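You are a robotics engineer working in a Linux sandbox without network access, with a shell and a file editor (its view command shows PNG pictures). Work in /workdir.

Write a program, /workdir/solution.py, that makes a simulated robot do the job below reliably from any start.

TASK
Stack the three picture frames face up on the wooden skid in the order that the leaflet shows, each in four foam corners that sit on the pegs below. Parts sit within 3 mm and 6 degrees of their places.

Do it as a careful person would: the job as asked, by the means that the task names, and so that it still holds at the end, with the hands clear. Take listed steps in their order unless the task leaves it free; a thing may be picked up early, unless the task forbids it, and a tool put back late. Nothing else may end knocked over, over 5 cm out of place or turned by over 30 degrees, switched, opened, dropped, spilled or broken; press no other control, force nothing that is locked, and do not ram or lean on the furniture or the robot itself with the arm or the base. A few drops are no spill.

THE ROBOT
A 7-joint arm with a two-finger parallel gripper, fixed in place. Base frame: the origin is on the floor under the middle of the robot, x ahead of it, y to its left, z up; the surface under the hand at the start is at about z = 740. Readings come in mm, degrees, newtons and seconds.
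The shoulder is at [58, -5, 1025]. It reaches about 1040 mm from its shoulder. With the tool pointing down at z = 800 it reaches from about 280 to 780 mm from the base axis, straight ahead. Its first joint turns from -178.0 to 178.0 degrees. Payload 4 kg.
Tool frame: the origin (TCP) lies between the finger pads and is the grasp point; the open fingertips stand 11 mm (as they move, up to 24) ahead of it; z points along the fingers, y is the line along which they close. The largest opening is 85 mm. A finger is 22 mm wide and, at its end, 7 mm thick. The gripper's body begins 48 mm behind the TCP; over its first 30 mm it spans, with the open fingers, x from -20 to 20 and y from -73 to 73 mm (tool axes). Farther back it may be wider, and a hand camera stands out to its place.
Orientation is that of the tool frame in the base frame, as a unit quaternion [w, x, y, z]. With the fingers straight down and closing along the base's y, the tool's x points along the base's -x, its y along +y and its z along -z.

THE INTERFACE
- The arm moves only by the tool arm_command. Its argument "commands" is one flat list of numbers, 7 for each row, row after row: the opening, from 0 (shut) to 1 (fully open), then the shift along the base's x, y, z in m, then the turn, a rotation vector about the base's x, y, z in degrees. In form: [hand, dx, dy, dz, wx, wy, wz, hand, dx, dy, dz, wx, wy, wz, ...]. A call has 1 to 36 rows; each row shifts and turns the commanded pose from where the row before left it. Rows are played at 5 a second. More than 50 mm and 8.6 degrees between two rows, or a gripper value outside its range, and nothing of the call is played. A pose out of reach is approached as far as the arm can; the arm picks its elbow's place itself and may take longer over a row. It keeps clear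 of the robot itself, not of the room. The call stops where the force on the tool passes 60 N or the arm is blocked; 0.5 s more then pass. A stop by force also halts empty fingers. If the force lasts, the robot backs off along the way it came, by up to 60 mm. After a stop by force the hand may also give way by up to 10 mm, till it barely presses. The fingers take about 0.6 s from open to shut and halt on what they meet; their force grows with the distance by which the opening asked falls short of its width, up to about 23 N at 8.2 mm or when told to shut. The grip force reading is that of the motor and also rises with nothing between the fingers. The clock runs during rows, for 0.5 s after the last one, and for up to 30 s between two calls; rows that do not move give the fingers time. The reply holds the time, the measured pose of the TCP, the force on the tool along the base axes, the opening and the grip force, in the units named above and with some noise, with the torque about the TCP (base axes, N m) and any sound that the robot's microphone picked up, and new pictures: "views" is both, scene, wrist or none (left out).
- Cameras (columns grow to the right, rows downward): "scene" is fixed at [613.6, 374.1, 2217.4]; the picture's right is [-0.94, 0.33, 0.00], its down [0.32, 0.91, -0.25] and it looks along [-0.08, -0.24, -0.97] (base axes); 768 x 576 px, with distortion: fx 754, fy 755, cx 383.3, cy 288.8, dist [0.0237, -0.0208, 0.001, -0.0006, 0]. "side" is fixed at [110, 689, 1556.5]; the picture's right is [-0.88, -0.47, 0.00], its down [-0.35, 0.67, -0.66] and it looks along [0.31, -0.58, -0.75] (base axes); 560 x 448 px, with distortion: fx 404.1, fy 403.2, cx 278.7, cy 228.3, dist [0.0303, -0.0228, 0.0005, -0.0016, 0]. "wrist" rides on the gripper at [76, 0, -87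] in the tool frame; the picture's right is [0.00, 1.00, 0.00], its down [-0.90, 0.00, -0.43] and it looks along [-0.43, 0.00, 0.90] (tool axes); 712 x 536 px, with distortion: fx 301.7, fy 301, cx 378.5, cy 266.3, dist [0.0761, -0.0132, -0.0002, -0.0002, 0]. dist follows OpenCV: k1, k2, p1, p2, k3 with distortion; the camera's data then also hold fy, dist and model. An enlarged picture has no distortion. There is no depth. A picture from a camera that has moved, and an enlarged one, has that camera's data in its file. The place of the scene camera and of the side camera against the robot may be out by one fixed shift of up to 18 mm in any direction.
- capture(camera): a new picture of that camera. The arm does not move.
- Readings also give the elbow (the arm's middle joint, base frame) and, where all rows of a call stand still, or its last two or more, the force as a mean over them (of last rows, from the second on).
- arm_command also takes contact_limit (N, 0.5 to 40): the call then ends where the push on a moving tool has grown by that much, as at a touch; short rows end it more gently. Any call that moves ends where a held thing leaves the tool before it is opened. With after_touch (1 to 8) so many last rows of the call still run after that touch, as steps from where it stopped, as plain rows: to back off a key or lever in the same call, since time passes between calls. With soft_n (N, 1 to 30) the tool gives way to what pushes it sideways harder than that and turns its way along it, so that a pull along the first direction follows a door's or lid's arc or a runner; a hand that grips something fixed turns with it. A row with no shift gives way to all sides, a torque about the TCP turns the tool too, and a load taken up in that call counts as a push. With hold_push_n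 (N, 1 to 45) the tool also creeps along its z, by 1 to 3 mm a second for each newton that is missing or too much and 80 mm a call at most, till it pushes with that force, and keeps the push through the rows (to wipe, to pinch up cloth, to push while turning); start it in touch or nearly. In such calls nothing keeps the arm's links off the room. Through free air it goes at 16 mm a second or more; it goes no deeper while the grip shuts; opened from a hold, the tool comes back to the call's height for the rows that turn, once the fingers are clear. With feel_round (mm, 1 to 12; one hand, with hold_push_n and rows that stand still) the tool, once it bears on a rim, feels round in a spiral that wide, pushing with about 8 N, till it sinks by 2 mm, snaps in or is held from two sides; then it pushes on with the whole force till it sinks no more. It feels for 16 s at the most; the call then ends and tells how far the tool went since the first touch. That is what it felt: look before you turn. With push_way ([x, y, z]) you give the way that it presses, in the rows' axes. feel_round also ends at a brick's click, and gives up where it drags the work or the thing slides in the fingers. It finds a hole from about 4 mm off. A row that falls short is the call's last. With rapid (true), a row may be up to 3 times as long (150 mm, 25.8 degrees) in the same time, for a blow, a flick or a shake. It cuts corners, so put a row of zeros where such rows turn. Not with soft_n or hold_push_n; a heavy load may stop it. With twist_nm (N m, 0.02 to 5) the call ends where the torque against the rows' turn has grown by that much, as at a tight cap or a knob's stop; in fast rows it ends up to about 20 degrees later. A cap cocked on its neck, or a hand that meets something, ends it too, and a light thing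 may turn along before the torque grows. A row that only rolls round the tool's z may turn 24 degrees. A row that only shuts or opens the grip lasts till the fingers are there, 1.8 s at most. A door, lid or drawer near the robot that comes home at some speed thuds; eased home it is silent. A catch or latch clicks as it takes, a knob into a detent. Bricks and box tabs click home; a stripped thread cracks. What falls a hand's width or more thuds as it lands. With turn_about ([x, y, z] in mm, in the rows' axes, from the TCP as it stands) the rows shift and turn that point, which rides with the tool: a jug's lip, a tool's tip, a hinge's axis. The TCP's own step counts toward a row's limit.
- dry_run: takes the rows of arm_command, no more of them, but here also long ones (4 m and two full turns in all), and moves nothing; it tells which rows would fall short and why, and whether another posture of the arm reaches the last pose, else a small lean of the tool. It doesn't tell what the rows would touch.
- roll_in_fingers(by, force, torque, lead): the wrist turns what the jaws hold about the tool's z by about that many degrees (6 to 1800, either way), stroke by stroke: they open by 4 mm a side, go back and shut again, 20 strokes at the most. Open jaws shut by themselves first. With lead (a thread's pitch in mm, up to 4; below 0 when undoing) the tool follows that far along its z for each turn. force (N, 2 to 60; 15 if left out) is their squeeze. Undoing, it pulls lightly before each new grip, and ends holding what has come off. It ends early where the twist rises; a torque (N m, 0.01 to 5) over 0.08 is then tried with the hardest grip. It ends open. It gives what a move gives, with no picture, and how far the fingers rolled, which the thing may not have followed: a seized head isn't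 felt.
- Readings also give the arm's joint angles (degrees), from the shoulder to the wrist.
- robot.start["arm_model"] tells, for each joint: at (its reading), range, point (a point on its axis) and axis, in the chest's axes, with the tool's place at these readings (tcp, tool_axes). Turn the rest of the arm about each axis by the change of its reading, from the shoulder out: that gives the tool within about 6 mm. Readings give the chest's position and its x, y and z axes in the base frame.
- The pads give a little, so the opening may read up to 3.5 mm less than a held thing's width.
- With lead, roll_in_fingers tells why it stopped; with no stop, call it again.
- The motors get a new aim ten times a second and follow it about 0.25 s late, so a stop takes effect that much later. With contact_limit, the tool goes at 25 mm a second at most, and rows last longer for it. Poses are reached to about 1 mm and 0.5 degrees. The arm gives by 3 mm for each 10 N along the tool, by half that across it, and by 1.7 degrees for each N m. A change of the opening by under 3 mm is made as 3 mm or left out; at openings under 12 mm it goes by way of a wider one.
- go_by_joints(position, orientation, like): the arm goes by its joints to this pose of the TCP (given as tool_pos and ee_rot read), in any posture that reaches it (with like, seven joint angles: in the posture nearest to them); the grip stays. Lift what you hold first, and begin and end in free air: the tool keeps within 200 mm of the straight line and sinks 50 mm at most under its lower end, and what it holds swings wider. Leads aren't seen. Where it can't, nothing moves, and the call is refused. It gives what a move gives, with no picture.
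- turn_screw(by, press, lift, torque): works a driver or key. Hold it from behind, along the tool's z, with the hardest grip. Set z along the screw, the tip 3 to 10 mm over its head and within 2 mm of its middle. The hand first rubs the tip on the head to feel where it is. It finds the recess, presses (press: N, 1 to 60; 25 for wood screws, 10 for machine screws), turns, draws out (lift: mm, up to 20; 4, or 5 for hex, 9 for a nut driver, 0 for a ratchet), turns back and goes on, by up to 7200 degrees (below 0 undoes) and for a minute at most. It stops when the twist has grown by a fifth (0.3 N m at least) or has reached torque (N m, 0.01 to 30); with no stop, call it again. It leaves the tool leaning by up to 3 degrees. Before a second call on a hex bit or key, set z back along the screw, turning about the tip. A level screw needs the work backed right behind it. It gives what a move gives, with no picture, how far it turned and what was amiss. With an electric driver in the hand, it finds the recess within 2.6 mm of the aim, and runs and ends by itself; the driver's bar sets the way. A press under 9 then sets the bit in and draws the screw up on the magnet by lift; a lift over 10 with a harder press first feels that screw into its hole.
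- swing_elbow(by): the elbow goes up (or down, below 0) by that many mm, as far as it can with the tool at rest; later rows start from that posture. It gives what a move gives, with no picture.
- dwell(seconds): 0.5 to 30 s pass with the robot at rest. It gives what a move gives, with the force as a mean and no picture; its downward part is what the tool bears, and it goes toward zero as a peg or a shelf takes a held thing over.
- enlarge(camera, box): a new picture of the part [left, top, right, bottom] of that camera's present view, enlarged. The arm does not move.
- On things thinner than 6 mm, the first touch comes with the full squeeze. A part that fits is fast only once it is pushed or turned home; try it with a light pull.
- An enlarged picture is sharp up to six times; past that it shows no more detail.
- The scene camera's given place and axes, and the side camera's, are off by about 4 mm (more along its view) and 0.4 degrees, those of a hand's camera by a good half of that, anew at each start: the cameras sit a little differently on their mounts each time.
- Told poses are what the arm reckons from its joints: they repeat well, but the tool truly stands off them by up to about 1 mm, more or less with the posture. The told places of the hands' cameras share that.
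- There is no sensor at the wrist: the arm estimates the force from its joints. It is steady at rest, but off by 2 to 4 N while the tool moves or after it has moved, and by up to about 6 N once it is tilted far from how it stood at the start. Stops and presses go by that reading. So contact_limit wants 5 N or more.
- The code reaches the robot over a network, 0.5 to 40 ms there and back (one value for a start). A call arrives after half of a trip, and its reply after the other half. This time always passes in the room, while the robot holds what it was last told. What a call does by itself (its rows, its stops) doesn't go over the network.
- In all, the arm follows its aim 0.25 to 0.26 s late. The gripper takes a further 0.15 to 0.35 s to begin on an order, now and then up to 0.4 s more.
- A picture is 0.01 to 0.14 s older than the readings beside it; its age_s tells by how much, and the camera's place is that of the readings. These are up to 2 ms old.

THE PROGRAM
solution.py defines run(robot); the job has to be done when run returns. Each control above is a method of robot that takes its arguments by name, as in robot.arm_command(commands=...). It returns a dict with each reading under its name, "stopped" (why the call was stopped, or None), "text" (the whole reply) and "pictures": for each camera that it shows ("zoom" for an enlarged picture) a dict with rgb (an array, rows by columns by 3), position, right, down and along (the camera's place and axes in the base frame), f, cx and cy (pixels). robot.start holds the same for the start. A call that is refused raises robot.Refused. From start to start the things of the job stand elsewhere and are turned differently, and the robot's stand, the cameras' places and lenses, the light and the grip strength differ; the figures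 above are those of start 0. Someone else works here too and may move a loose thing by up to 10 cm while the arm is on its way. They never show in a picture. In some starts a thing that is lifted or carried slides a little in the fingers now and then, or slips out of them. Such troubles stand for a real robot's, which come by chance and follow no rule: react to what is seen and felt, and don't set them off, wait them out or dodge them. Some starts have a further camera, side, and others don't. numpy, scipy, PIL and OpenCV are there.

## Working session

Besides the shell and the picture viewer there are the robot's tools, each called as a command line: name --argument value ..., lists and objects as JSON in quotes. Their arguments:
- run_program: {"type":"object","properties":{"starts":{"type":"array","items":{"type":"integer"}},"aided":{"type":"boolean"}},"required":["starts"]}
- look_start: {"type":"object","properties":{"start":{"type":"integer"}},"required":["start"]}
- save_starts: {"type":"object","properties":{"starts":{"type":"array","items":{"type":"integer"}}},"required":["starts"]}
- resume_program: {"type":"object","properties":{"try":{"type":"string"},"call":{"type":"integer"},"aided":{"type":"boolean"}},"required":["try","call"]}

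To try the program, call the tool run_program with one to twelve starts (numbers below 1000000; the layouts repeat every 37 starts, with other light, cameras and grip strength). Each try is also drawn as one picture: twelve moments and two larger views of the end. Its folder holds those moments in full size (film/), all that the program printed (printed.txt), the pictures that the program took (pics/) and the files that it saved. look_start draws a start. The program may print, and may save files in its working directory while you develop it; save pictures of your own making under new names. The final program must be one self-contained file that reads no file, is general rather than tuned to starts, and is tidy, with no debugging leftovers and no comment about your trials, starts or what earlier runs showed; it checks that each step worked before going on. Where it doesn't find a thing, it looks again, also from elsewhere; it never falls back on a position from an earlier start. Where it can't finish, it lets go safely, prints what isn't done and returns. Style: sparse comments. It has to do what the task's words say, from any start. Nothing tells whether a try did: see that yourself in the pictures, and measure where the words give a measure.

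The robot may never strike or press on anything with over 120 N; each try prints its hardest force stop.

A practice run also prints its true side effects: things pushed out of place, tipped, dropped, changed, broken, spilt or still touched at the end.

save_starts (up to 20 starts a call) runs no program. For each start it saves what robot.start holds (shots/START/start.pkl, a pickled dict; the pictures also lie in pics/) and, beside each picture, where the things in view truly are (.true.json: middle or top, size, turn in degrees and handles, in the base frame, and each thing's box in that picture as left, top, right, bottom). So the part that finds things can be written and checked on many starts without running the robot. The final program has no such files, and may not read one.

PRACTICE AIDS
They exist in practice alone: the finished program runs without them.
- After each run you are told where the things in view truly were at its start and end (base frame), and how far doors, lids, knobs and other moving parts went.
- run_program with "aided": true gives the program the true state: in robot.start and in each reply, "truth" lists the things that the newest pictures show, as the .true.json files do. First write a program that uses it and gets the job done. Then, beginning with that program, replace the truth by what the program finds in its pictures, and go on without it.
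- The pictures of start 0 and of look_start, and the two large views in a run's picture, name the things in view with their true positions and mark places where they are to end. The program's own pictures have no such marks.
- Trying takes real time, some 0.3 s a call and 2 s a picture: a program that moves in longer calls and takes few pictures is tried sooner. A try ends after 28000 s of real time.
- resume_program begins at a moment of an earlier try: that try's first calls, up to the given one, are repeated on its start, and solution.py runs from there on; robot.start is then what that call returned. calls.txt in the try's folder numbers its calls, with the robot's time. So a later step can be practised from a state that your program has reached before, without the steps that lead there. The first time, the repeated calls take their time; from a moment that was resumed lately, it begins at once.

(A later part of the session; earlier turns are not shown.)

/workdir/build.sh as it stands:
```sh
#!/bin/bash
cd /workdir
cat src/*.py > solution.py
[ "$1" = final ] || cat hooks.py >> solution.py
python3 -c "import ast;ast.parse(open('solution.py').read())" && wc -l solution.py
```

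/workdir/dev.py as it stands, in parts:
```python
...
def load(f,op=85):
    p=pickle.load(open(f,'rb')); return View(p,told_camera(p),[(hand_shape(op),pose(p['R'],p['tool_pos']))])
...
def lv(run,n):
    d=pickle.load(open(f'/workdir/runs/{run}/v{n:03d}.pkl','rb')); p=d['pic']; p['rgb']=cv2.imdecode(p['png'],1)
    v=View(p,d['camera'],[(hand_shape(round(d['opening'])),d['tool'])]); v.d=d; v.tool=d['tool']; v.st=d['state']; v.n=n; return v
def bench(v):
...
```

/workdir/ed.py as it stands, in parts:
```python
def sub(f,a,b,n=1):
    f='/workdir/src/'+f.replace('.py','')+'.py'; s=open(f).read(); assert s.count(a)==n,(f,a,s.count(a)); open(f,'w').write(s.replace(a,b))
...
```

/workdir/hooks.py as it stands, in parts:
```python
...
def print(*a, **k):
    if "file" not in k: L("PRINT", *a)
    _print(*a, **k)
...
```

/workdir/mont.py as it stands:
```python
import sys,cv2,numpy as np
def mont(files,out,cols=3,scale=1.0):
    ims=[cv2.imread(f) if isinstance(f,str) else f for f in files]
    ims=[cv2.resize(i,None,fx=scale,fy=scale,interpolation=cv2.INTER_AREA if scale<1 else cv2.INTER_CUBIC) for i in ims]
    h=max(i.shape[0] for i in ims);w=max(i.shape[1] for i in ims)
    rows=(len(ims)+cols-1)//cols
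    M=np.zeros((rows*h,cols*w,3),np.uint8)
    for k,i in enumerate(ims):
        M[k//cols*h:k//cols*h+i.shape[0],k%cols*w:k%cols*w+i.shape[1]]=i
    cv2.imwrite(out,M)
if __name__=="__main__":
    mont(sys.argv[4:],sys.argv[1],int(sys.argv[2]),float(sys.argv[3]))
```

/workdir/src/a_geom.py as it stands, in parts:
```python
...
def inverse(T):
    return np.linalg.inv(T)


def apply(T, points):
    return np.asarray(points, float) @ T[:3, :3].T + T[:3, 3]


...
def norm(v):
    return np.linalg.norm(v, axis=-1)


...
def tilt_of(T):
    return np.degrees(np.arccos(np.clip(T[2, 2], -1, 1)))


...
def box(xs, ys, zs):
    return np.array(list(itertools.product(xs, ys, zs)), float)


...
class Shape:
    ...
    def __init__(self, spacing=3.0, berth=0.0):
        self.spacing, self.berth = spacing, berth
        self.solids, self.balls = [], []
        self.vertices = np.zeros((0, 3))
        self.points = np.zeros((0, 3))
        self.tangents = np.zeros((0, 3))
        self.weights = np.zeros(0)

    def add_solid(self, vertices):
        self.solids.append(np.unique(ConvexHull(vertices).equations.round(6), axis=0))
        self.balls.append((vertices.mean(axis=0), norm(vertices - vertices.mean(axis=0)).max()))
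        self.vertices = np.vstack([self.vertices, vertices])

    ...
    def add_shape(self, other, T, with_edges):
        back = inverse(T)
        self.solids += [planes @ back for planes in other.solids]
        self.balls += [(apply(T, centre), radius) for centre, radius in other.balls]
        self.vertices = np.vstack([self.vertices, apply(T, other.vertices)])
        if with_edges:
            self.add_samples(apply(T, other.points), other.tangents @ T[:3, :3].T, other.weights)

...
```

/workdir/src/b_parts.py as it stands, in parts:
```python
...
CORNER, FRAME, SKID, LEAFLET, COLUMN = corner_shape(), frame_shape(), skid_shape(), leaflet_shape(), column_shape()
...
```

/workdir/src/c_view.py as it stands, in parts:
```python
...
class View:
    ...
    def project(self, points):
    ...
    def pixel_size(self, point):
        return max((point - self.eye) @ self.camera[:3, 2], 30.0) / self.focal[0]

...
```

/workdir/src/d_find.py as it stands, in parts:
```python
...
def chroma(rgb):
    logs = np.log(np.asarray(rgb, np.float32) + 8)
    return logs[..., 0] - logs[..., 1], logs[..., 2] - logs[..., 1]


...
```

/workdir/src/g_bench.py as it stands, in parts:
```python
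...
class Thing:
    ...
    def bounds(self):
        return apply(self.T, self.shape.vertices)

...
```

```bash
cd /workdir; cat src/h_job.py; cat dev.py ed.py lg.sh pick.py why.py t21.py t20.py
```

```text
# ---------------------------------------------------------------- the job

LIFT, HOVER = 60.0, 54.0
TOUCH = 6.0
STEEPEST = 58.0
PATIENCE = 10

Plan = collections.namedtuple("Plan", "grasp tool slot helps")


def hover_over(seat, in_hand, shape):
    """The tool pose from which one picture shows both the held part and its seat."""
    tool = seat @ inverse(in_hand)
    return shifted(tool, HOVER * UP - (45 if shape is CORNER else 25) * unit(tool[:3, 0] * [1, 1, 0]))


def turns_needed(shape, T):
    return min(RESTS[shape], key=lambda rest: T[2, :3] @ unit(np.array(rest[0], float)))[1]


def next_rest(shape, in_hand, width):
    """The best side on which the hand can set down a part that it holds like this."""
    for down, turns in RESTS[shape]:
        tool = resting(shape, down, np.zeros(3)) @ inverse(in_hand)
        if lean_of(tool) <= STEEPEST and apply(tool, hand_shape(round(width)).points)[:, 2].min() > 0:
            return down, turns, lean_of(tool)
    return None, 3, 0


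def are_alike(A, B):
    step = difference(A, B)
    return norm(step[:3]) < 12 and norm(step[3:]) < 25


class Job(Lookout):
    def options(self, thing, slots):
        """Grasps within reach, the best first. One without a slot serves to put the part down in a better way."""
        found = []
        turns = turns_needed(*thing.posed)
        for grasp in GRASPS[thing.shape]:
            tool = thing.T @ grasp.tool
            if lean_of(tool) > STEEPEST or joints_for(tool) is None:
                continue
            cost = (sum(map(strain, [*way_out(tool)[::2], shifted(tool, LIFT * UP)]))
                    + grasp.cost + lean_of(tool) / 6 + norm(difference(self.arm.tool, tool)[3:]) / 120
                    + 8 * sum(are_alike(tool, failed) for failed in thing.failed_grips))
            in_hand = inverse(grasp.tool)
            if lean_of(grasp.tool) <= 21:
                for slot in slots:
                    seat = self.stack.T @ slot
                    total = cost + strain(seat @ grasp.tool) + strain(hover_over(seat, in_hand, thing.shape))
                    found.append((total, Plan(grasp, tool, slot, True)))
            _, after, lean = next_rest(thing.shape, in_hand, grasp.width)
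            helps = after < max(turns, 1)
            found.append((cost + 60 - 40 * helps + 20 * after + (lean / 20) ** 2, Plan(grasp, tool, None, helps)))
        return [plan for cost, plan in sorted(found, key=lambda item: item[0]) if cost < np.inf]

    def can_seat(self, part, grasp, in_hand, seat):
        wide, shut = hand_shape(round(grasp.opening)).points, hand_shape(round(grasp.width)).points
        others = self.obstacles(part)
        return (self.room(seat @ inverse(in_hand), wide, others) > 1.5
                and self.room(hover_over(seat, in_hand, part.shape), shut, others) > 8)

    def is_clear(self, thing, plan):
        grasp, tool, slot, _ = plan
        wide, shut = hand_shape(round(grasp.opening)).points, hand_shape(round(grasp.width)).points
        others = self.obstacles(thing)
        return (apply(tool, shut)[:, 2].min() > thing.bounds[:, 2].min() + 1.5
                and all(self.room(stop, wide, [thing.posed, *others]) > 2.5 for stop in way_out(tool))
                and self.room(shifted(tool, LIFT * UP), shut, others) > 2.5
                and (slot is None or self.can_seat(thing, grasp, inverse(grasp.tool), self.stack.T @ slot)))

    def plan(self, thing, slots):
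        points = apply(thing.T, thing.shape.points)
        if any(clearance(points + up * UP, self.obstacles(thing, self.leaflet)) < -5 for up in (15, 30, 45)):
            return None
        return next((plan for plan in self.options(thing, slots) if self.is_clear(thing, plan)), None)

    def choose(self, name, slots):
        """The next part to pick up, its plan and the slots it is wanted for. Strays on the stack come first."""
        strays = sorted(filter(self.is_on_stack, self.loose), key=lambda thing: -thing.centre[2])
        for thing in strays:
            wanted = slots if len(strays) == 1 and thing.name == name else []
            if plan := self.plan(thing, wanted):
                return thing, plan, wanted
        if self.placed and not all(thing.doubt for thing in strays):
            self.loosen(self.placed[-1:])
            return self.choose(name, [])
        things = sorted(self.named(name), key=lambda thing: (thing.doubt, len(thing.failed_grips),
                                                             norm(thing.centre - self.stack.centre)))
        for thing in things:
            if plan := self.plan(thing, slots):
                return thing, plan, slots
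        for thing in things:
            thing.doubt = max(thing.doubt, 1)
        raise Trouble(f"no {title(name)} can be taken")

    def fetch(self, name, slots):
        """Picks up a part; returns the slot that it is held for, if any."""
        thing, plan, slots = self.choose(name, slots)
        for _ in range(4):
            thing.failed_grips.append(plan.tool)
            self.arm.set_opening(plan.grasp.opening)
            self.travel(way_out(plan.tool)[-1])
            self.scan()
            if thing in self.loose:
                self.locate(thing)
            if thing.doubt or thing not in self.loose:
                raise Trouble(f"the {title(thing.name)} is not where it was")
            thing.failed_grips.pop()
            plan = self.plan(thing, slots)
            if not plan:
                break
            step = difference(self.arm.tool, way_out(plan.tool)[-1])
            if norm(step[:3]) < 30 and norm(step[3:]) < 20:
                self.take(thing, plan.grasp, plan.tool)
                return plan.slot
        raise Trouble(f"the {title(thing.name)} cannot be taken as it lies")

    def take(self, thing, grasp, tool):
        self.arm.asked = grasp.opening
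        self.move(way_out(tool)[-1:])
        self.move(way_out(tool)[1::-1], pace=5, contact_limit=TOUCH)
        if norm(difference(self.arm.tool, tool)[:3]) < 5:
            self.arm.set_opening(grasp.width + 4)
            self.arm.set_opening(grasp.grip)
            if self.arm.is_gripping() and abs(self.arm.opening - grasp.width) < 3.5:
                over = self.stack.bounds[:, 2].max() + 20 - thing.bounds[:, 2].min() if self.is_on_stack(thing) else 0
                self.loose.remove(thing)
                self.held, self.grasp, self.in_hand = thing, grasp, inverse(grasp.tool)
                thing.failed_grips = []
                self.move([shifted(self.arm.tool, max(LIFT, over) * UP)], pace=20)
                return
            self.arm.set_opening(grasp.opening)
        thing.failed_grips.append(tool)
        thing.doubt = 1
        self.move(way_out(self.arm.tool)[1:], pace=15)
        raise Trouble(f"the grip on the {title(thing.name)} failed")

    def held_bounds(self):
        return apply(self.arm.tool @ self.in_hand, self.held.shape.vertices)

    def find_seat(self, slot):
        """Measures the held part and what it is to sit on; returns its pose when seated."""
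        shape = self.held.shape
        wide = self.arm.look()
        close = wide if shape is FRAME else self.arm.zoom(
            padded(np.vstack([self.held_bounds(), apply(self.stack.T @ slot, shape.vertices)]), 8))
        if self.measure_held(close) is None:
            raise Trouble(f"the {title(self.held.name)} cannot be made out in the hand")
        before = self.stack.T
        if not self.measure_stack(wide) or gap_between(SKID, before, self.stack.T) > 8:
            return None
        if shape is FRAME:
            return self.stack.T @ slot
        below, place = (SKID, pose()) if slot[2, 3] == 0 else (CORNER, shifted(slot, -CORNER_HEIGHT * UP))
        fit = refine(close, below, self.stack.T @ place, (2, 1), (1.5, 1.5, 0.7, 0.2, 0.2, 1), self.screens())
        if fit.share > 0.1 and fit.support < 0.4:
            raise Trouble("the corner's seat does not look as it should")
        return fit.T @ inverse(place) @ slot

    def insert(self, slot):
        """Seats the held part; returns the tool pose from which it was lined up, and the seat."""
        for offset in ((0, 0), (0, 0), (0, 0), (-1, 0), (1, 0), (0, 1), (0, -1), (0, 0)):
            if not self.can_seat(self.held, self.grasp, self.in_hand, self.stack.T @ slot):
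                break
            hover = hover_over(self.stack.T @ slot, self.in_hand, self.held.shape)
            self.travel(hover)
            seat = self.find_seat(slot)
            if seat is None:
                self.find_stack()
            elif (gap_between(self.held.shape, hover, hover_over(seat, self.in_hand, self.held.shape)) < 15
                  and self.can_seat(self.held, self.grasp, self.in_hand, seat)):
                if self.press_home(shifted(seat, rot("z", heading(hover[:, 0]))[:, :2] @ offset)):
                    return hover, seat
                self.move([shifted(self.arm.tool, UP * (hover - self.arm.tool)[2, 3])], pace=20)
        raise Trouble(f"the {title(self.held.name)} does not go into its place")

    def press_home(self, seat):
        above = UP * (12 if self.held.shape is CORNER else 28)
        goal = seat @ inverse(self.in_hand)
        self.move([shifted(goal, HOVER * UP)], pace=20)
        if self.move([shifted(goal, above)], pace=5, contact_limit=TOUCH):
            return False
        slid = self.measure_held(self.arm.zoom(padded(self.held_bounds(), 8)))
        if slid is None or slid > 3.5:
            return False
        goal = seat @ inverse(self.in_hand)
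        self.arm.settle(shifted(goal, above))
        self.check_hold()
        self.move([shifted(self.arm.tool, -UP * ((self.arm.tool - goal)[2, 3] + 2))], pace=3, contact_limit=TOUCH)
        return (self.arm.tool - goal)[2, 3] < 2.5

    def let_go(self):
        part, self.held = self.held, None
        part.T = self.arm.tool @ self.in_hand
        self.loose.append(part)
        self.arm.set_opening(self.grasp.opening)
        self.move([backed(self.arm.tool, 30), shifted(backed(self.arm.tool, 30), (HOVER - 30) * UP)], pace=15)
        return part

    def put(self, slot):
        hover, seat = self.insert(slot)
        part = self.let_go()
        self.move([hover])
        view = self.arm.zoom(padded(apply(seat, part.shape.vertices), 10))
        fit = max((refine(view, part.shape, seat, reaches, (3,) * 6, self.screens(part))
                   for reaches in ((2, 1), (5, 2.5, 1))), key=merit)
        if fit.support < 0.5 or not sits_at(part.shape, fit.T, seat):
            part.T, part.doubt = fit.T, 1
            raise Trouble(f"the {title(part.name)} does not sit in its place")
        self.add_to_stack(part, slot)

    def free_places(self, radius):
        """Spots with room for a part of that radius among the places where things stood, the handiest first."""
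        hull = ConvexHull(self.ground).equations
        grid = level_grid(self.stack.centre, 24, 25.0).reshape(-1, 3) + UP * (TABLE + BOARD / 2)
        grid = grid[(grid[:, :2] @ hull[:, :2].T + hull[:, 2]).max(axis=1) < -0.65 * radius]
        obstacles = self.obstacles()
        spare = np.array([clearance(spot[None], obstacles, radius + 60) for spot in grid]) - radius
        cost = norm(grid - self.arm.tool[:3, 3]) + 2 * np.abs(norm((grid - SHOULDER)[:, :2]) - 540) - 6 * spare
        return grid[spare > -25][np.argsort(cost[spare > -25])]

    def can_rest(self, T):
        """Whether the held part can be left at this pose, and be taken from there to some purpose."""
        shape, wide = self.held.shape, hand_shape(round(self.grasp.opening)).points
        if (clearance(apply(T, shape.points), self.obstacles()) < 15
                or any(self.room(stop, wide, self.obstacles()) < 10 for stop in way_out(T @ inverse(self.in_hand)))):
            return False
        plan = self.plan(Thing(shape, T, self.held.name), [])
        return plan is not None and plan.helps

    def resting_place(self):
        shape = self.held.shape
        down = next_rest(shape, self.in_hand, self.grasp.width)[0] or -(self.arm.tool @ self.in_hand)[2, :3]
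        for spot in self.free_places(shape.radius)[:120:2]:
            tools = [T @ inverse(self.in_hand)
                     for T in turned(resting(shape, down, spot), range(0, 360, 20), shape.middle)]
            costs = [sum(map(strain, [*way_out(tool)[::2], shifted(tool, LIFT * UP)]))
                     + norm(difference(self.arm.tool, tool)[3:]) / 200 for tool in tools]
            for index in np.argsort(costs):
                if costs[index] < 3.5 and self.can_rest(tools[index] @ self.in_hand):
                    return tools[index]
        raise Trouble("there is no free place on the table")

    def set_down(self):
        """Puts the held part on a free spot."""
        for _ in range(3):
            tool = self.resting_place()
            self.travel(shifted(tool, LIFT * UP))
            self.scan()
            slid = self.measure_held(self.arm.zoom(padded(self.held_bounds(), 8))) or 0
            if slid < 4 and clearance(apply(tool, self.load_points()), self.obstacles()) > 8:
                break
        self.move([shifted(tool, -8 * UP)], pace=5, contact_limit=TOUCH)
        self.let_go()

    def take_stock(self):
        """After a setback: finds what is missing and checks the stack."""
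        place = self.arm.tool[:3, 3]
        self.rise(60)
        self.arm.set_opening(WIDE_OPEN)
        self.look_around(place)
        if not self.check_stack():
            self.look_around(self.stack.centre)

    def prepare(self):
        """Finds all things; returns the steps, each a part's name and the slots that suit it."""
        here = bearing(self.arm.tool[:3, 3])
        self.arm.follow([shifted(self.arm.tool, UP * max(0, 1070 - self.arm.tool[2, 3]))])
        self.arm.go_by_joints(self.arm.viewpoint(at_bearing(here, 480, TABLE), at_bearing(here, 480, 1150), here + 90))
        self.survey()
        if not self.stack:
            raise Trouble("the skid was not found")
        self.ground = np.vstack([thing.bounds[:, :2] for thing in (*self.loose, self.stack) if not thing.doubt])
        steps = []
        for level, colour in enumerate(self.read_leaflet()):
            steps += [("corner", [slot]) for slot in corner_slots(level)]
            steps.append((colour, turned(frame_slot(level), (0, 180))))
        for _ in range(3):
            if self.calibrate():
                break
            self.find_stack()
        return steps

    def next_step(self, steps):
        """The first step that is not done; a loose part that is seen to sit in its slot counts as placed."""
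        for name, slots in steps:
            if any(np.allclose(part.T[:3, 3], slots[0][:3, 3]) for part in self.placed):
                continue
            seated = [(thing, slot) for thing, slot in itertools.product(self.named(name), slots)
                      if not thing.doubt and sits_at(*thing.posed, self.stack.T @ slot)]
            if not seated:
                return name, slots
            self.add_to_stack(*seated[0])
        return None

    def work(self, steps):
        shaken, furthest, setbacks = False, 0, 0
        for _ in range(5 * len(steps)):
            try:
                if self.held:
                    self.set_down()
                if shaken:
                    self.take_stock()
                    shaken = False
                if step := self.next_step(steps):
                    slot = self.fetch(*step)
                    if slot is not None:
                        self.put(slot)
                elif self.check_stack():
                    return
                else:
                    raise Trouble("a part has left its place")
            except Trouble as trouble:
                print(f"Setback: {trouble}.")
                shaken, setbacks = True, setbacks + 1
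            if len(self.placed) > furthest:
                furthest, setbacks = len(self.placed), 0
            if setbacks > PATIENCE:
                break
        raise Trouble("there were too many setbacks")

    def stand_down(self):
        """Lets go safely and takes the hand away."""
        if self.held:
            with contextlib.suppress(Trouble):
                self.set_down()
        with contextlib.suppress(Trouble):
            if self.held:
                self.move([shifted(self.arm.tool, UP * (TABLE - self.held_bounds()[:, 2].min()))],
                          pace=5, contact_limit=TOUCH)
                self.let_go()
            self.rise(80)


def run(robot):
    job = Job(Arm(robot))
    try:
        job.work(job.prepare())
        print("Done: the three frames are stacked.")
    except Trouble as trouble:
        job.stand_down()
        left = collections.Counter(PARTS) - collections.Counter(part.name for part in job.placed)
        print(f"Not done: {trouble}. Not in place:", ", ".join(f"{n} x {title(name)}" for name, n in left.items()))
import pickle,glob,sys,json,time
for f in sorted(glob.glob('/workdir/src/*.py')): exec(compile(open(f).read(),f,'exec'))
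from mont import mont
np.set_printoptions(suppress=True,precision=2,linewidth=200)
def truth(s):
    T={}
    for f in glob.glob(f'/workdir/shots/{s}/pics/*.true.json'):
        for t in json.load(open(f))['things']: T[(t['name'],tuple(t['centre']))]=t
    return list(T.values())
def load(f,op=85):
    p=pickle.load(open(f,'rb')); return View(p,told_camera(p),[(hand_shape(op),pose(p['R'],p['tool_pos']))])
def shape_of(n): return CORNER if n=='corner' else FRAME
def lv(run,n):
    d=pickle.load(open(f'/workdir/runs/{run}/v{n:03d}.pkl','rb')); p=d['pic']; p['rgb']=cv2.imdecode(p['png'],1)
    v=View(p,d['camera'],[(hand_shape(round(d['opening'])),d['tool'])]); v.d=d; v.tool=d['tool']; v.st=d['state']; v.n=n; return v
def bench(v):
    class A: pass
    a=A(); a.tool=v.tool; a.opening=v.d['opening']; a.mount=v.d['mount']; a.look=lambda: v; a.zoom=lambda p: v
    a.viewpoint=lambda *x: Arm.viewpoint(a,*x)
    b=Job(a); st=v.st
    b.loose=[Thing(shape_of(n),T,n) for n,T in st['loose']]
    if st['stack'] is not None: b.stack=Thing(SKID,st['stack'],'skid')
    if st['leaflet'] is not None: b.leaflet=Thing(LEAFLET,st['leaflet'],'leaflet')
    if st['placed']: b.set_placed([Thing(shape_of(n),T,n) for n,T in st['placed']])
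    if st['held']: b.held=Thing(shape_of(st['held']),None,st['held']); b.in_hand=st['in_hand']; b.grasp=Grasp(inverse(b.in_hand),st['width'],st["width"]+16,st["width"]-3,np.round(inverse(b.in_hand)[:3,1])*(st['held']=='corner'),0)
    return b
def dots(im,view,P,col,sc=1,r=1.5):
    for (u,v) in view.project(P): cv2.circle(im,(int(((u+.5)*sc-.5)*16),int(((v+.5)*sc-.5)*16)),int(r*16),col,-1,cv2.LINE_AA,4)
def draw(view,shape,T,others=(),sc=1,im=None,r=1.2):
    if im is None: im=cv2.resize(view.rgb[:,:,::-1],None,fx=sc,fy=sc,interpolation=cv2.INTER_CUBIC)
    m=EdgeMatch(view,shape,T,1.5,others); P,_,_,tr=m.pair(T,.5)
    dots(im,view,P[tr>.3],(255,0,0),sc,r); dots(im,view,P[tr<=.3],(0,0,255),sc,r)
    return im
def show(run,ns,out='/workdir/v/a.png',cols=3,scale=.8,over=True):
    ims=[]
    for n in ns:
        v=lv(run,n); b=bench(v); im=v.rgb[:,:,::-1].copy()
        if over:
            for t in [*b.loose,b.stack]:
                if t: draw(v,t.shape,t.T,b.screens(t),im=im)
            if b.held: draw(v,b.held.shape,v.tool@b.in_hand,im=im)
        cv2.putText(im,f'{n} call {v.d["call"]}',(5,20),0,.7,(255,0,255),2); ims.append(im)
    mont(ims,out,cols,scale)
if __name__=='__main__':
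    a=sys.argv[1:]; over='-r' not in a; a=[x for x in a if x!='-r']
    show(a[0],[int(x) for x in a[1:]],over=over,cols=3 if len(a)-1 not in (2,4) else 2)
def sub(f,a,b,n=1):
    f='/workdir/src/'+f.replace('.py','')+'.py'; s=open(f).read(); assert s.count(a)==n,(f,a,s.count(a)); open(f,'w').write(s.replace(a,b))
def cut(f,a,b,new=''):
    f='/workdir/src/'+f.replace('.py','')+'.py'; s=open(f).read(); assert s.count(a)==1,(f,a,s.count(a)); i=s.index(a); j=s.index(b,i) if b else len(s); open(f,'w').write(s[:i]+new+s[j:])
#!/bin/bash
# lg.sh RUN FROMCALL TOCALL : compact log
awk -v a=$2 -v b=$3 '{c=substr($0,2,3)+0; if(c>=a&&c<=b) print}' /workdir/runs/$1/log.txt | sed -E 's/joints allow a turn[^|]*(\| )?//; s/^\[ *([0-9]+) +([0-9.]+) +[0-9]+\]/\1 \2/; s/ +/ /g; s/stopped in row ([0-9]+): the force on the tool changed.*/TOUCH r\1/; s/arm_c/a/' | cut -c1-200
from dev import *
ims=[]
for a in sys.argv[2:]:
    run,ns=a.split(':')
    for n in ns.split(','):
        v=lv(run,int(n)); im=v.rgb[:,:,::-1].copy(); cv2.putText(im,f'{run[-7:]} {n}',(5,24),0,.8,(255,0,255),2); ims.append(im)
mont(ims,'v/a.png',int(sys.argv[1]),{2:.8,3:.62,4:.5}[int(sys.argv[1])])
from dev import *
def why(b,t,slots=[]):
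    pts=apply(t.T,t.shape.points); print('under',[round(clearance(pts+u*UP,b.obstacles(t,b.leaflet)),1) for u in (15,30,45)])
    C=collections.Counter(); rows=[]
    for p in b.options(t,slots):
        g,tool=p.grasp,p.tool
        wide,shut=hand_shape(round(g.opening)).points,hand_shape(round(g.width)).points
        r={'low':apply(tool,shut)[:,2].min()-t.bounds[:,2].min()-1.5,'self':min(b.room(s,wide,[t.posed]) for s in way_out(tool))-2.5,
           'leaf':min(b.room(s,wide,[b.leaflet.posed]) for s in way_out(tool))-2.5,'rest':min(b.room(s,wide,b.obstacles(t,b.leaflet)) for s in way_out(tool))-2.5,'lift':b.room(shifted(tool,LIFT*UP),shut,b.obstacles(t))-2.5}
        rows.append((min(r.values()),g.width,g.opening,g.tool[:3,3].round(),round(lean_of(tool)),{k:round(float(x),1) for k,x in r.items()}))
    print(len(rows))
    for r in sorted(rows,key=lambda r:-r[0])[:6]: print(*r[1:])
if __name__=='__main__':
    v=lv('012_start39',150); b=bench(v); t=max(b.loose,key=lambda t:tilt_of(t.T)); print(t.T[:3,3],tilt_of(t.T),len(b.placed),t.bounds[:,2].min()); b.set_placed([]); why(b,t)
    v=lv('012_start37',368); b=bench(v); t=b.named('corner')[0]; print(t.T[:3,3],apply(inverse(b.leaflet.T),t.bounds)[:,0].max()); why(b,t)
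# true poses for the cases: narrow search at the told centre
from dev import *
cases=pickle.load(open('v/cases.pkl','rb')); out=[]; ims=[]
for run,n,c,tilt in cases:
    if (run,n)==('012_start43',146): continue
    v=lv(run,n); b=bench(v); b.loose=[t for t in b.loose if norm((t.centre-b.stack.centre)[:2])>140 and tilt_of(t.T)<20]; c=np.array(c)
    downs=[d for d,_ in RESTS[CORNER]]+list(directions(800,180))
    G=[]
    for d in downs:
        T0=resting(CORNER,d,c)
        if abs(tilt_of(T0)-tilt)>6: continue
        for T in turned(T0,range(0,360,6),CORNER.middle):
            G.append(shifted(T,c-apply(T,CORNER.middle)))
    def off(T): return norm(c-apply(T,CORNER.middle))
    fs=[refine(v,CORNER,T,(4,2.5,1.5),(3,3,3,8,8,8),b.screens()) for _,T in search(v,CORNER,G,6,2.0,40)]
    f=max((f for f in fs if off(f.T)<9),key=lambda f:f.support)
    print(run,n,round(f.support,2),round(f.share,2),f.T[:3,3],round(tilt_of(f.T)),round(heading(f.T[:,0])),round(off(f.T),1),collides(CORNER,f.T,b.screens()),name_by_colour(v,CORNER,f.T,b.screens()))
    out.append((run,n,f.T)); p=v.project(c).astype(int); im=draw(v,CORNER,f.T,b.screens(),sc=2,r=1.5); im=np.pad(im,((150,150),(150,150),(0,0))); im=im[2*p[1]:2*p[1]+300,2*p[0]:2*p[0]+300].copy(); cv2.putText(im,f'{run[-2:]} {n}',(5,20),0,.7,(255,0,255),2); ims.append(im)
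pickle.dump(out,open('v/cases2.pkl','wb')); mont(ims,'v/a.png',6,.75)
# build test set of (view, true stray) from aided runs
from dev import *
import re
cases=[]
for run in sys.argv[1:]:
    L=open(f'runs/{run}/log.txt').read().split('\n')
    for i,l in enumerate(L):
        if 'PRINT Setback: the corner slipped' in l:
            j=i+1
            while j<len(L) and '> choose' not in L[j]: j+=1
            seg=L[i:j]; views=[]
            for a,b_ in zip(seg,seg[1:]+['']):
                pass
            k=0
            while k<len(seg):
                if '> inspect C' in seg[k] and ' 743. ]]' not in seg[k]:
                    m=next((re.search(r'tumbled_fits v (\d+)',x) for x in seg[k:k+8] if 'tumbled_fits' in x),None)
                    if m: views.append(int(m.group(1)))
                k+=1
            if not views: continue
            for n in views[:4]:
                v=lv(run,n); b=bench(v); tr=v.d['truth']
                tr=tr if isinstance(tr,list) else (tr.get('things') or sum((x if isinstance(x,list) else x['things'] for x in tr.values()),[]))
                seats=[apply(b.stack.T@p.T,CORNER.middle) for p in b.placed if p.shape is CORNER]
                st=[t for t in tr if 'corner' in t['name'] and norm((t['centre']-b.stack.centre)[:2])<125 and all(norm(t['centre']-s)>6 for s in seats)]
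                print(run,n,len(b.placed),[(t['centre'],t['tilt']) for t in st])
                if st: cases.append((run,n,st[0]['centre'],st[0]['tilt']))
pickle.dump(cases,open('v/cases.pkl','wb'))
```

```bash
cd /workdir; ./build.sh final; python3 - <<'E'
from dev import *
cases=pickle.load(open('v/cases2.pkl','rb'))
for r,n,T in cases:
    v=lv(r,n); b=bench(v)
    print(r,n,apply(inverse(b.stack.T)@T,CORNER.middle),round(tilt_of(T)),len(b.placed),v.eye-b.stack.centre,round(v.pixel_size(T[:3,3]),2))
ims=[]
seen=set()
for r,n,T in cases:
    v=lv(r,n); im=v.rgb[:,:,::-1].copy(); cv2.putText(im,f'{r[-2:]} {n}',(5,24),0,.8,(255,0,255),2); ims.append(im)
mont(ims,'v/a.png',5,.45)
E
```

```text
1678 solution.py
012_start37 49 [-13.63  76.46  20.56] 1 2 [-46.11  17.61 336.02] 0.77
012_start37 122 [-67.48  33.82  84.13] 18 10 [-18.54  76.26 322.62] 0.74
012_start37 127 [-68.72  33.72  83.31] 18 10 [ 61.22 -61.72 322.71] 0.63
012_start37 131 [-68.28  34.54  82.74] 18 10 [230.88   5.88 321.37] 0.63
012_start37 176 [-68.65  34.8   83.82] 18 10 [-44.1   88.51 362.56] 0.78
012_start38 111 [11.62 -7.55 25.78] 90 5 [ 16.1   90.32 337.09] 0.69
012_start38 134 [-27.51  -3.01  26.88] 88 6 [ 55.58  -6.4  319.63] 0.78
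012_start39 94 [-11.65   4.8   13.11] 147 7 [-52.2  142.7  320.33] 0.83
012_start41 87 [-21.87  -0.37  20.85] 1 8 [-54.59  -9.36 320.11] 0.72
012_start41 181 [ 3.79 10.61 27.07] 91 11 [133.11   8.37 306.81] 0.9
012_start41 184 [ 2.94  8.33 27.49] 91 11 [  54.64 -129.98  306.05] 0.76
012_start41 188 [ 3.22 10.25 28.24] 90 11 [ 43.59   1.84 306.99] 0.74
012_start41 194 [ 2.46  8.41 26.73] 84 11 [-113.89   -1.91  307.66] 0.77
012_start41 220 [-22.2    5.41  39.94] 90 12 [106.58  25.35 305.64] 0.84
012_start41 225 [-24.04   3.07  37.72] 90 12 [  31.1  -112.26  307.41] 0.87
012_start41 233 [-24.84   5.21  38.44] 90 12 [ 17.06  14.58 305.22] 0.72
012_start41 238 [-28.     3.65  37.28] 90 12 [-92.54   5.57 306.26] 0.72
012_start43 57 [-49.45  39.98  25.75] 9 1 [ -2.54 -29.48 337.62] 0.76
012_start43 65 [-49.61  40.82  24.81] 9 1 [ -82.15 -106.18  338.04] 0.79
012_start44 163 [80.09  9.37 80.77] 2 11 [  9.82 184.74 306.66] 0.81
```

View /workdir/v/a.png

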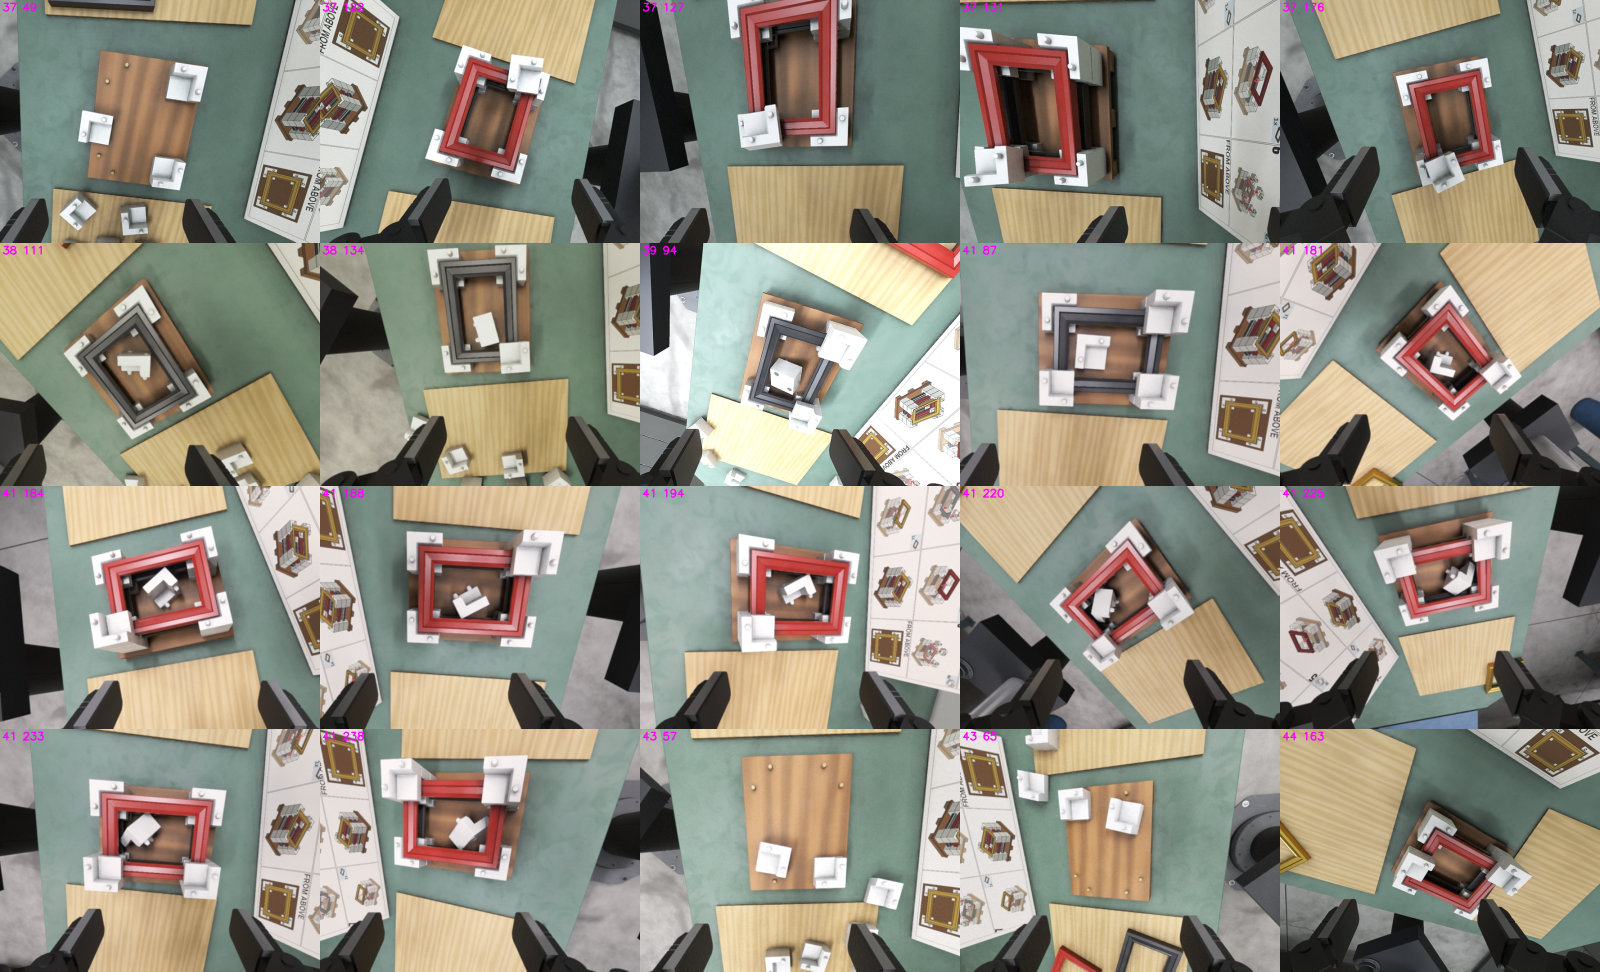

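```bash
cd /workdir; python3 - <<'E'
from ed import *
sub('a_geom','self.solids, self.balls = [], []','self.solids, self.hulls, self.balls = [], [], []')
sub('a_geom','''        self.balls.append((vertices.mean''','''        self.hulls.append(vertices)
        self.balls.append((vertices.mean''')
sub('a_geom','''        self.balls += [(apply''','''        self.hulls += [apply(T, hull) for hull in other.hulls]
        self.balls += [(apply''')
E
cat > t22.py <<'E'
from dev import *
def is_foam(pixels):
    red, blue = chroma(pixels)
    return (np.abs(red) < 0.14) & (np.abs(blue) < 0.2) & (pixels.min(axis=-1) > 70)
def outline(view,points): return cv2.convexHull(view.project(points).astype(np.int32))
def spare_foam(view, region, parts):
    mask=np.zeros((view.height,view.width),np.uint8)
    cv2.fillConvexPoly(mask,outline(view,region),1)
    inside=mask>0
    hulls=[(apply(T,hull),shape is FRAME) for shape,T in parts for hull in shape.hulls]
    for hull,dark in sorted(hulls,key=lambda h:h[0][:,2].max()):
        cv2.fillConvexPoly(mask,outline(view,hull),int(dark))
    pale=view.rgb.min(axis=2)
    mask&=is_foam(cv2.blur(view.rgb,(3,3)))&(pale>0.5*np.percentile(pale[inside],99))
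    return mask
if __name__=='__main__':
  cases=pickle.load(open('v/cases2.pkl','rb')); ims=[]
  for r,n,T in cases:
    v=lv(r,n); b=bench(v); b.loose=[t for t in b.loose if norm((t.centre-b.stack.centre)[:2])>140 and tilt_of(t.T)<20]
    parts=[(p.shape,b.stack.T@p.T) for p in b.placed]+[t.posed for t in b.loose]+[b.leaflet.posed]
    top=b.stack.bounds[:,2].max()-b.stack.T[2,3]+30
    m=spare_foam(v,apply(b.stack.T,box((-120,120),(-100,100),(0,top))),parts)
    d=cv2.distanceTransform(m,cv2.DIST_L2,3)*v.pixel_size(b.stack.centre)
    im=v.rgb[:,:,::-1].copy(); im[m>0]=(255,120,0); out=[]
    for k in range(3):
        y,x=np.unravel_index(d.argmax(),d.shape); out.append((round(float(d.max()),1),round(norm(v.project(apply(T,CORNER.middle))-(x,y))*v.pixel_size(T[:3,3]))))
        cv2.circle(im,(int(x),int(y)),6,[(0,0,255),(0,255,255),(0,255,0)][k],-1); cv2.circle(d,(int(x),int(y)),int(45/v.pixel_size(b.stack.centre)),0,-1)
    print(r,n,out)
    cv2.putText(im,f'{r[-2:]} {n}',(5,24),0,.8,(255,0,255),2); ims.append(im)
  mont(ims,'v/a.png',5,.45)
E
python3 t22.py
```

```text
012_start37 49 [(16.6, 8), (1.0, 215), (0.7, 223)]
012_start37 122 [(13.4, 26), (8.3, 21), (4.8, 37)]
012_start37 127 [(11.7, 6), (0.6, 215), (0.6, 168)]
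012_start37 131 [(9.1, 38), (3.3, 24), (1.3, 34)]
012_start37 176 [(10.6, 18), (9.3, 29), (5.2, 28)]
012_start38 111 [(20.7, 98), (14.6, 11), (13.6, 125)]
012_start38 134 [(26.5, 116), (17.8, 12), (17.2, 138)]
012_start39 94 [(27.8, 117), (20.7, 134), (20.4, 6)]
012_start41 87 [(25.0, 144), (22.8, 4), (20.2, 129)]
012_start41 181 [(18.4, 180), (17.6, 114), (16.1, 158)]
012_start41 184 [(18.1, 225), (11.5, 101), (10.5, 186)]
012_start41 188 [(24.0, 224), (18.7, 127), (17.5, 253)]
012_start41 194 [(23.3, 200), (18.3, 162), (14.5, 162)]
012_start41 220 [(18.8, 143), (18.8, 136), (18.0, 80)]
012_start41 225 [(25.9, 169), (14.7, 213), (14.0, 83)]
012_start41 233 [(23.2, 116), (21.5, 112), (21.1, 140)]
012_start41 238 [(19.2, 106), (17.9, 8), (15.1, 139)]
012_start43 57 [(24.5, 2), (15.7, 60), (13.9, 80)]
012_start43 65 [(29.2, 2), (5.7, 166), (3.5, 87)]
012_start44 163 [(20.6, 175), (18.0, 142), (13.8, 115)]
```

View /workdir/v/a.png

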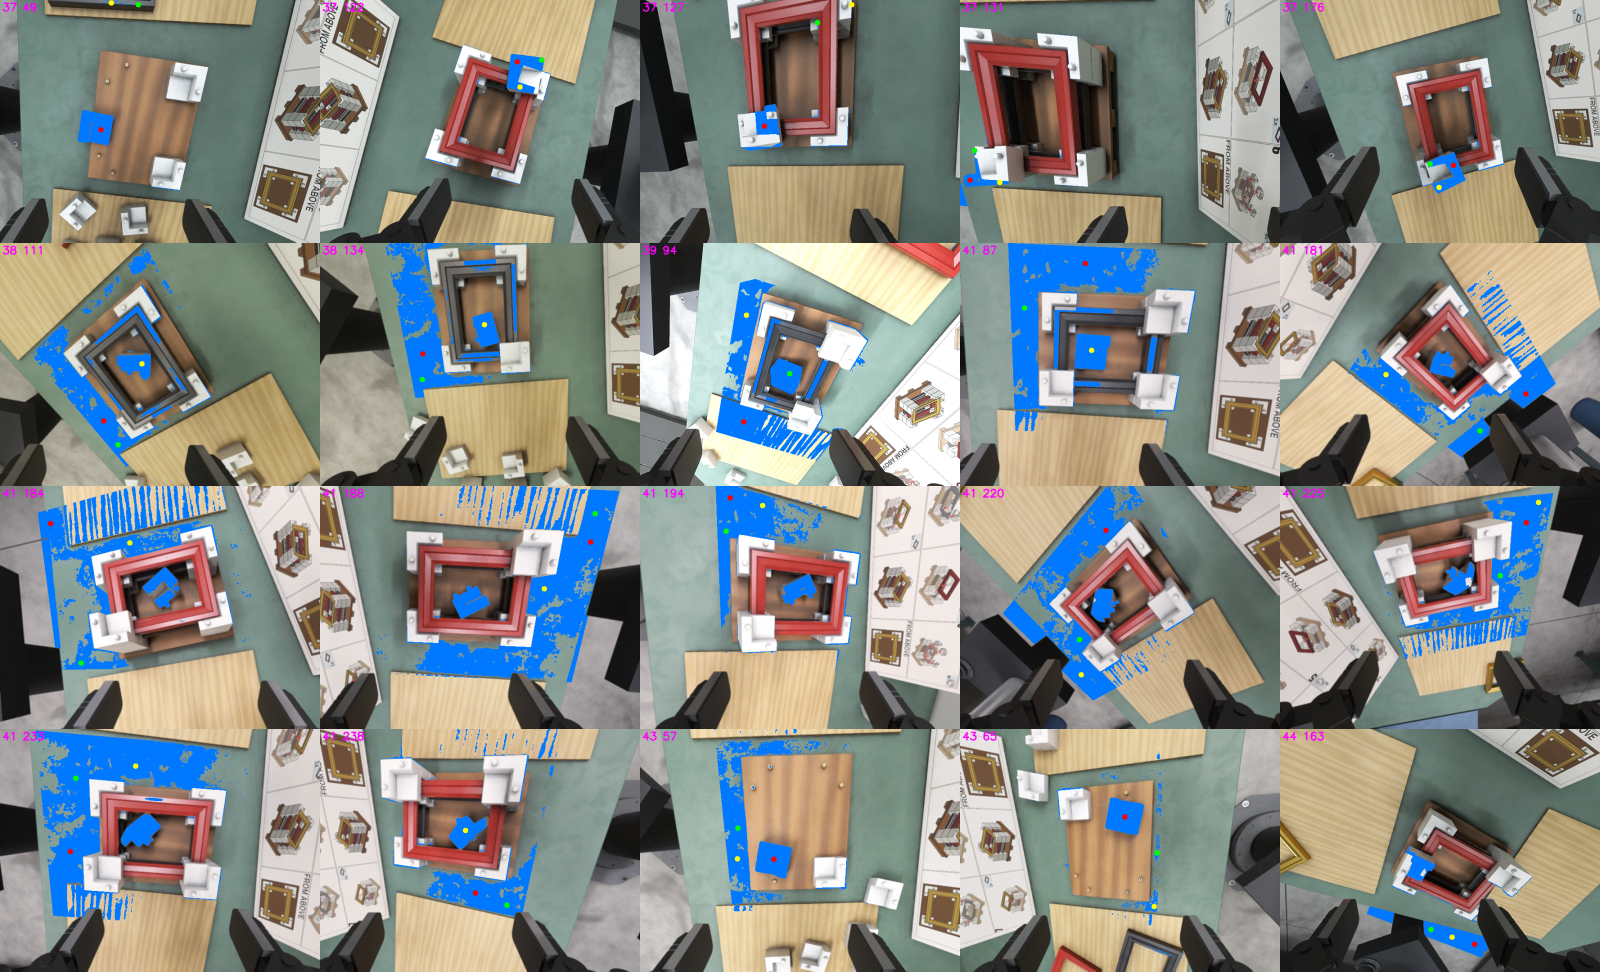

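```bash
cd /workdir; cat > t22.py <<'E'
from dev import *
def is_foam(pixels):
    red, blue = chroma(pixels)
    return (np.abs(red) < 0.14) & (np.abs(blue) < 0.2) & (pixels.min(axis=-1) > 70)
def foam_patches(view, parts):
    """Pixels in the middle of patches of foam that cover the skid or a frame, the widest first."""
    mask=np.zeros((view.height,view.width),np.uint8)
    hulls=[(apply(T,hull),shape is not CORNER) for shape,T in parts for hull in shape.hulls]
    for hull,dark in sorted(hulls,key=lambda h:h[0][:,2].max()):
        cv2.fillConvexPoly(mask,cv2.convexHull(view.project(hull).astype(np.int32)),int(dark))
    pale=view.rgb.min(axis=2)
    mask&=is_foam(cv2.blur(view.rgb,(3,3)))&(pale>0.5*np.percentile(pale,99))
    return mask
def spots(v,b):
    parts=[(SKID,b.stack.T)]+[(p.shape,b.stack.T@p.T) for p in b.placed]+[t.posed for t in b.loose if t.shape is CORNER]
    m=foam_patches(v,parts); ps=v.pixel_size(b.stack.centre)
    d=cv2.GaussianBlur(cv2.morphologyEx(m,cv2.MORPH_OPEN,np.ones((int(6/ps),)*2)).astype(np.float32),(0,0),12/ps); out=[]
    for k in range(3):
        y,x=np.unravel_index(d.argmax(),d.shape); out.append((float(d.max()),np.array([x,y]))); cv2.circle(d,(int(x),int(y)),int(45/ps),0,-1)
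    return m,out
def case(r,n):
    v=lv(r,n); b=bench(v); b.loose=[t for t in b.loose if norm((t.centre-b.stack.centre)[:2])>140 and tilt_of(t.T)<20]; return v,b
cases=pickle.load(open('v/cases2.pkl','rb'))
if __name__=='__main__':
  for r,n,T in cases:
    v,b=case(r,n); m,o=spots(v,b)
    print(r,n,[(round(s,2),round(norm(v.project(apply(T,CORNER.middle))-p)*v.pixel_size(T[:3,3]))) for s,p in o])
E
python3 t22.py
```

```text
012_start37 49 [(0.8, 9), (0.05, 46), (0.04, 44)]
012_start37 122 [(0.58, 20), (0.11, 36), (0.01, 41)]
012_start37 127 [(0.63, 10), (0.04, 52), (0.01, 46)]
012_start37 131 [(0.0, 237), (0.0, 237), (0.0, 237)]
012_start37 176 [(0.58, 19), (0.13, 34), (0.01, 41)]
012_start38 111 [(0.78, 4), (0.32, 79), (0.23, 67)]
012_start38 134 [(0.84, 2), (0.29, 42), (0.27, 119)]
012_start39 94 [(0.94, 2), (0.28, 56), (0.22, 92)]
012_start41 87 [(0.93, 1), (0.27, 98), (0.25, 46)]
012_start41 181 [(0.78, 6), (0.05, 52), (0.02, 43)]
012_start41 184 [(0.59, 19), (0.26, 27), (0.09, 43)]
012_start41 188 [(0.78, 5), (0.06, 49), (0.03, 50)]
012_start41 194 [(0.73, 9), (0.09, 37), (0.05, 49)]
012_start41 220 [(0.82, 8), (0.08, 47), (0.05, 46)]
012_start41 225 [(0.74, 14), (0.19, 38), (0.04, 33)]
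012_start41 233 [(0.86, 8), (0.13, 39), (0.07, 48)]
012_start41 238 [(0.82, 10), (0.12, 35), (0.06, 53)]
012_start43 57 [(0.94, 2), (0.11, 48), (0.1, 46)]
012_start43 65 [(0.98, 1), (0.27, 40), (0.24, 42)]
012_start44 163 [(0.76, 7), (0.15, 38), (0.06, 47)]
```

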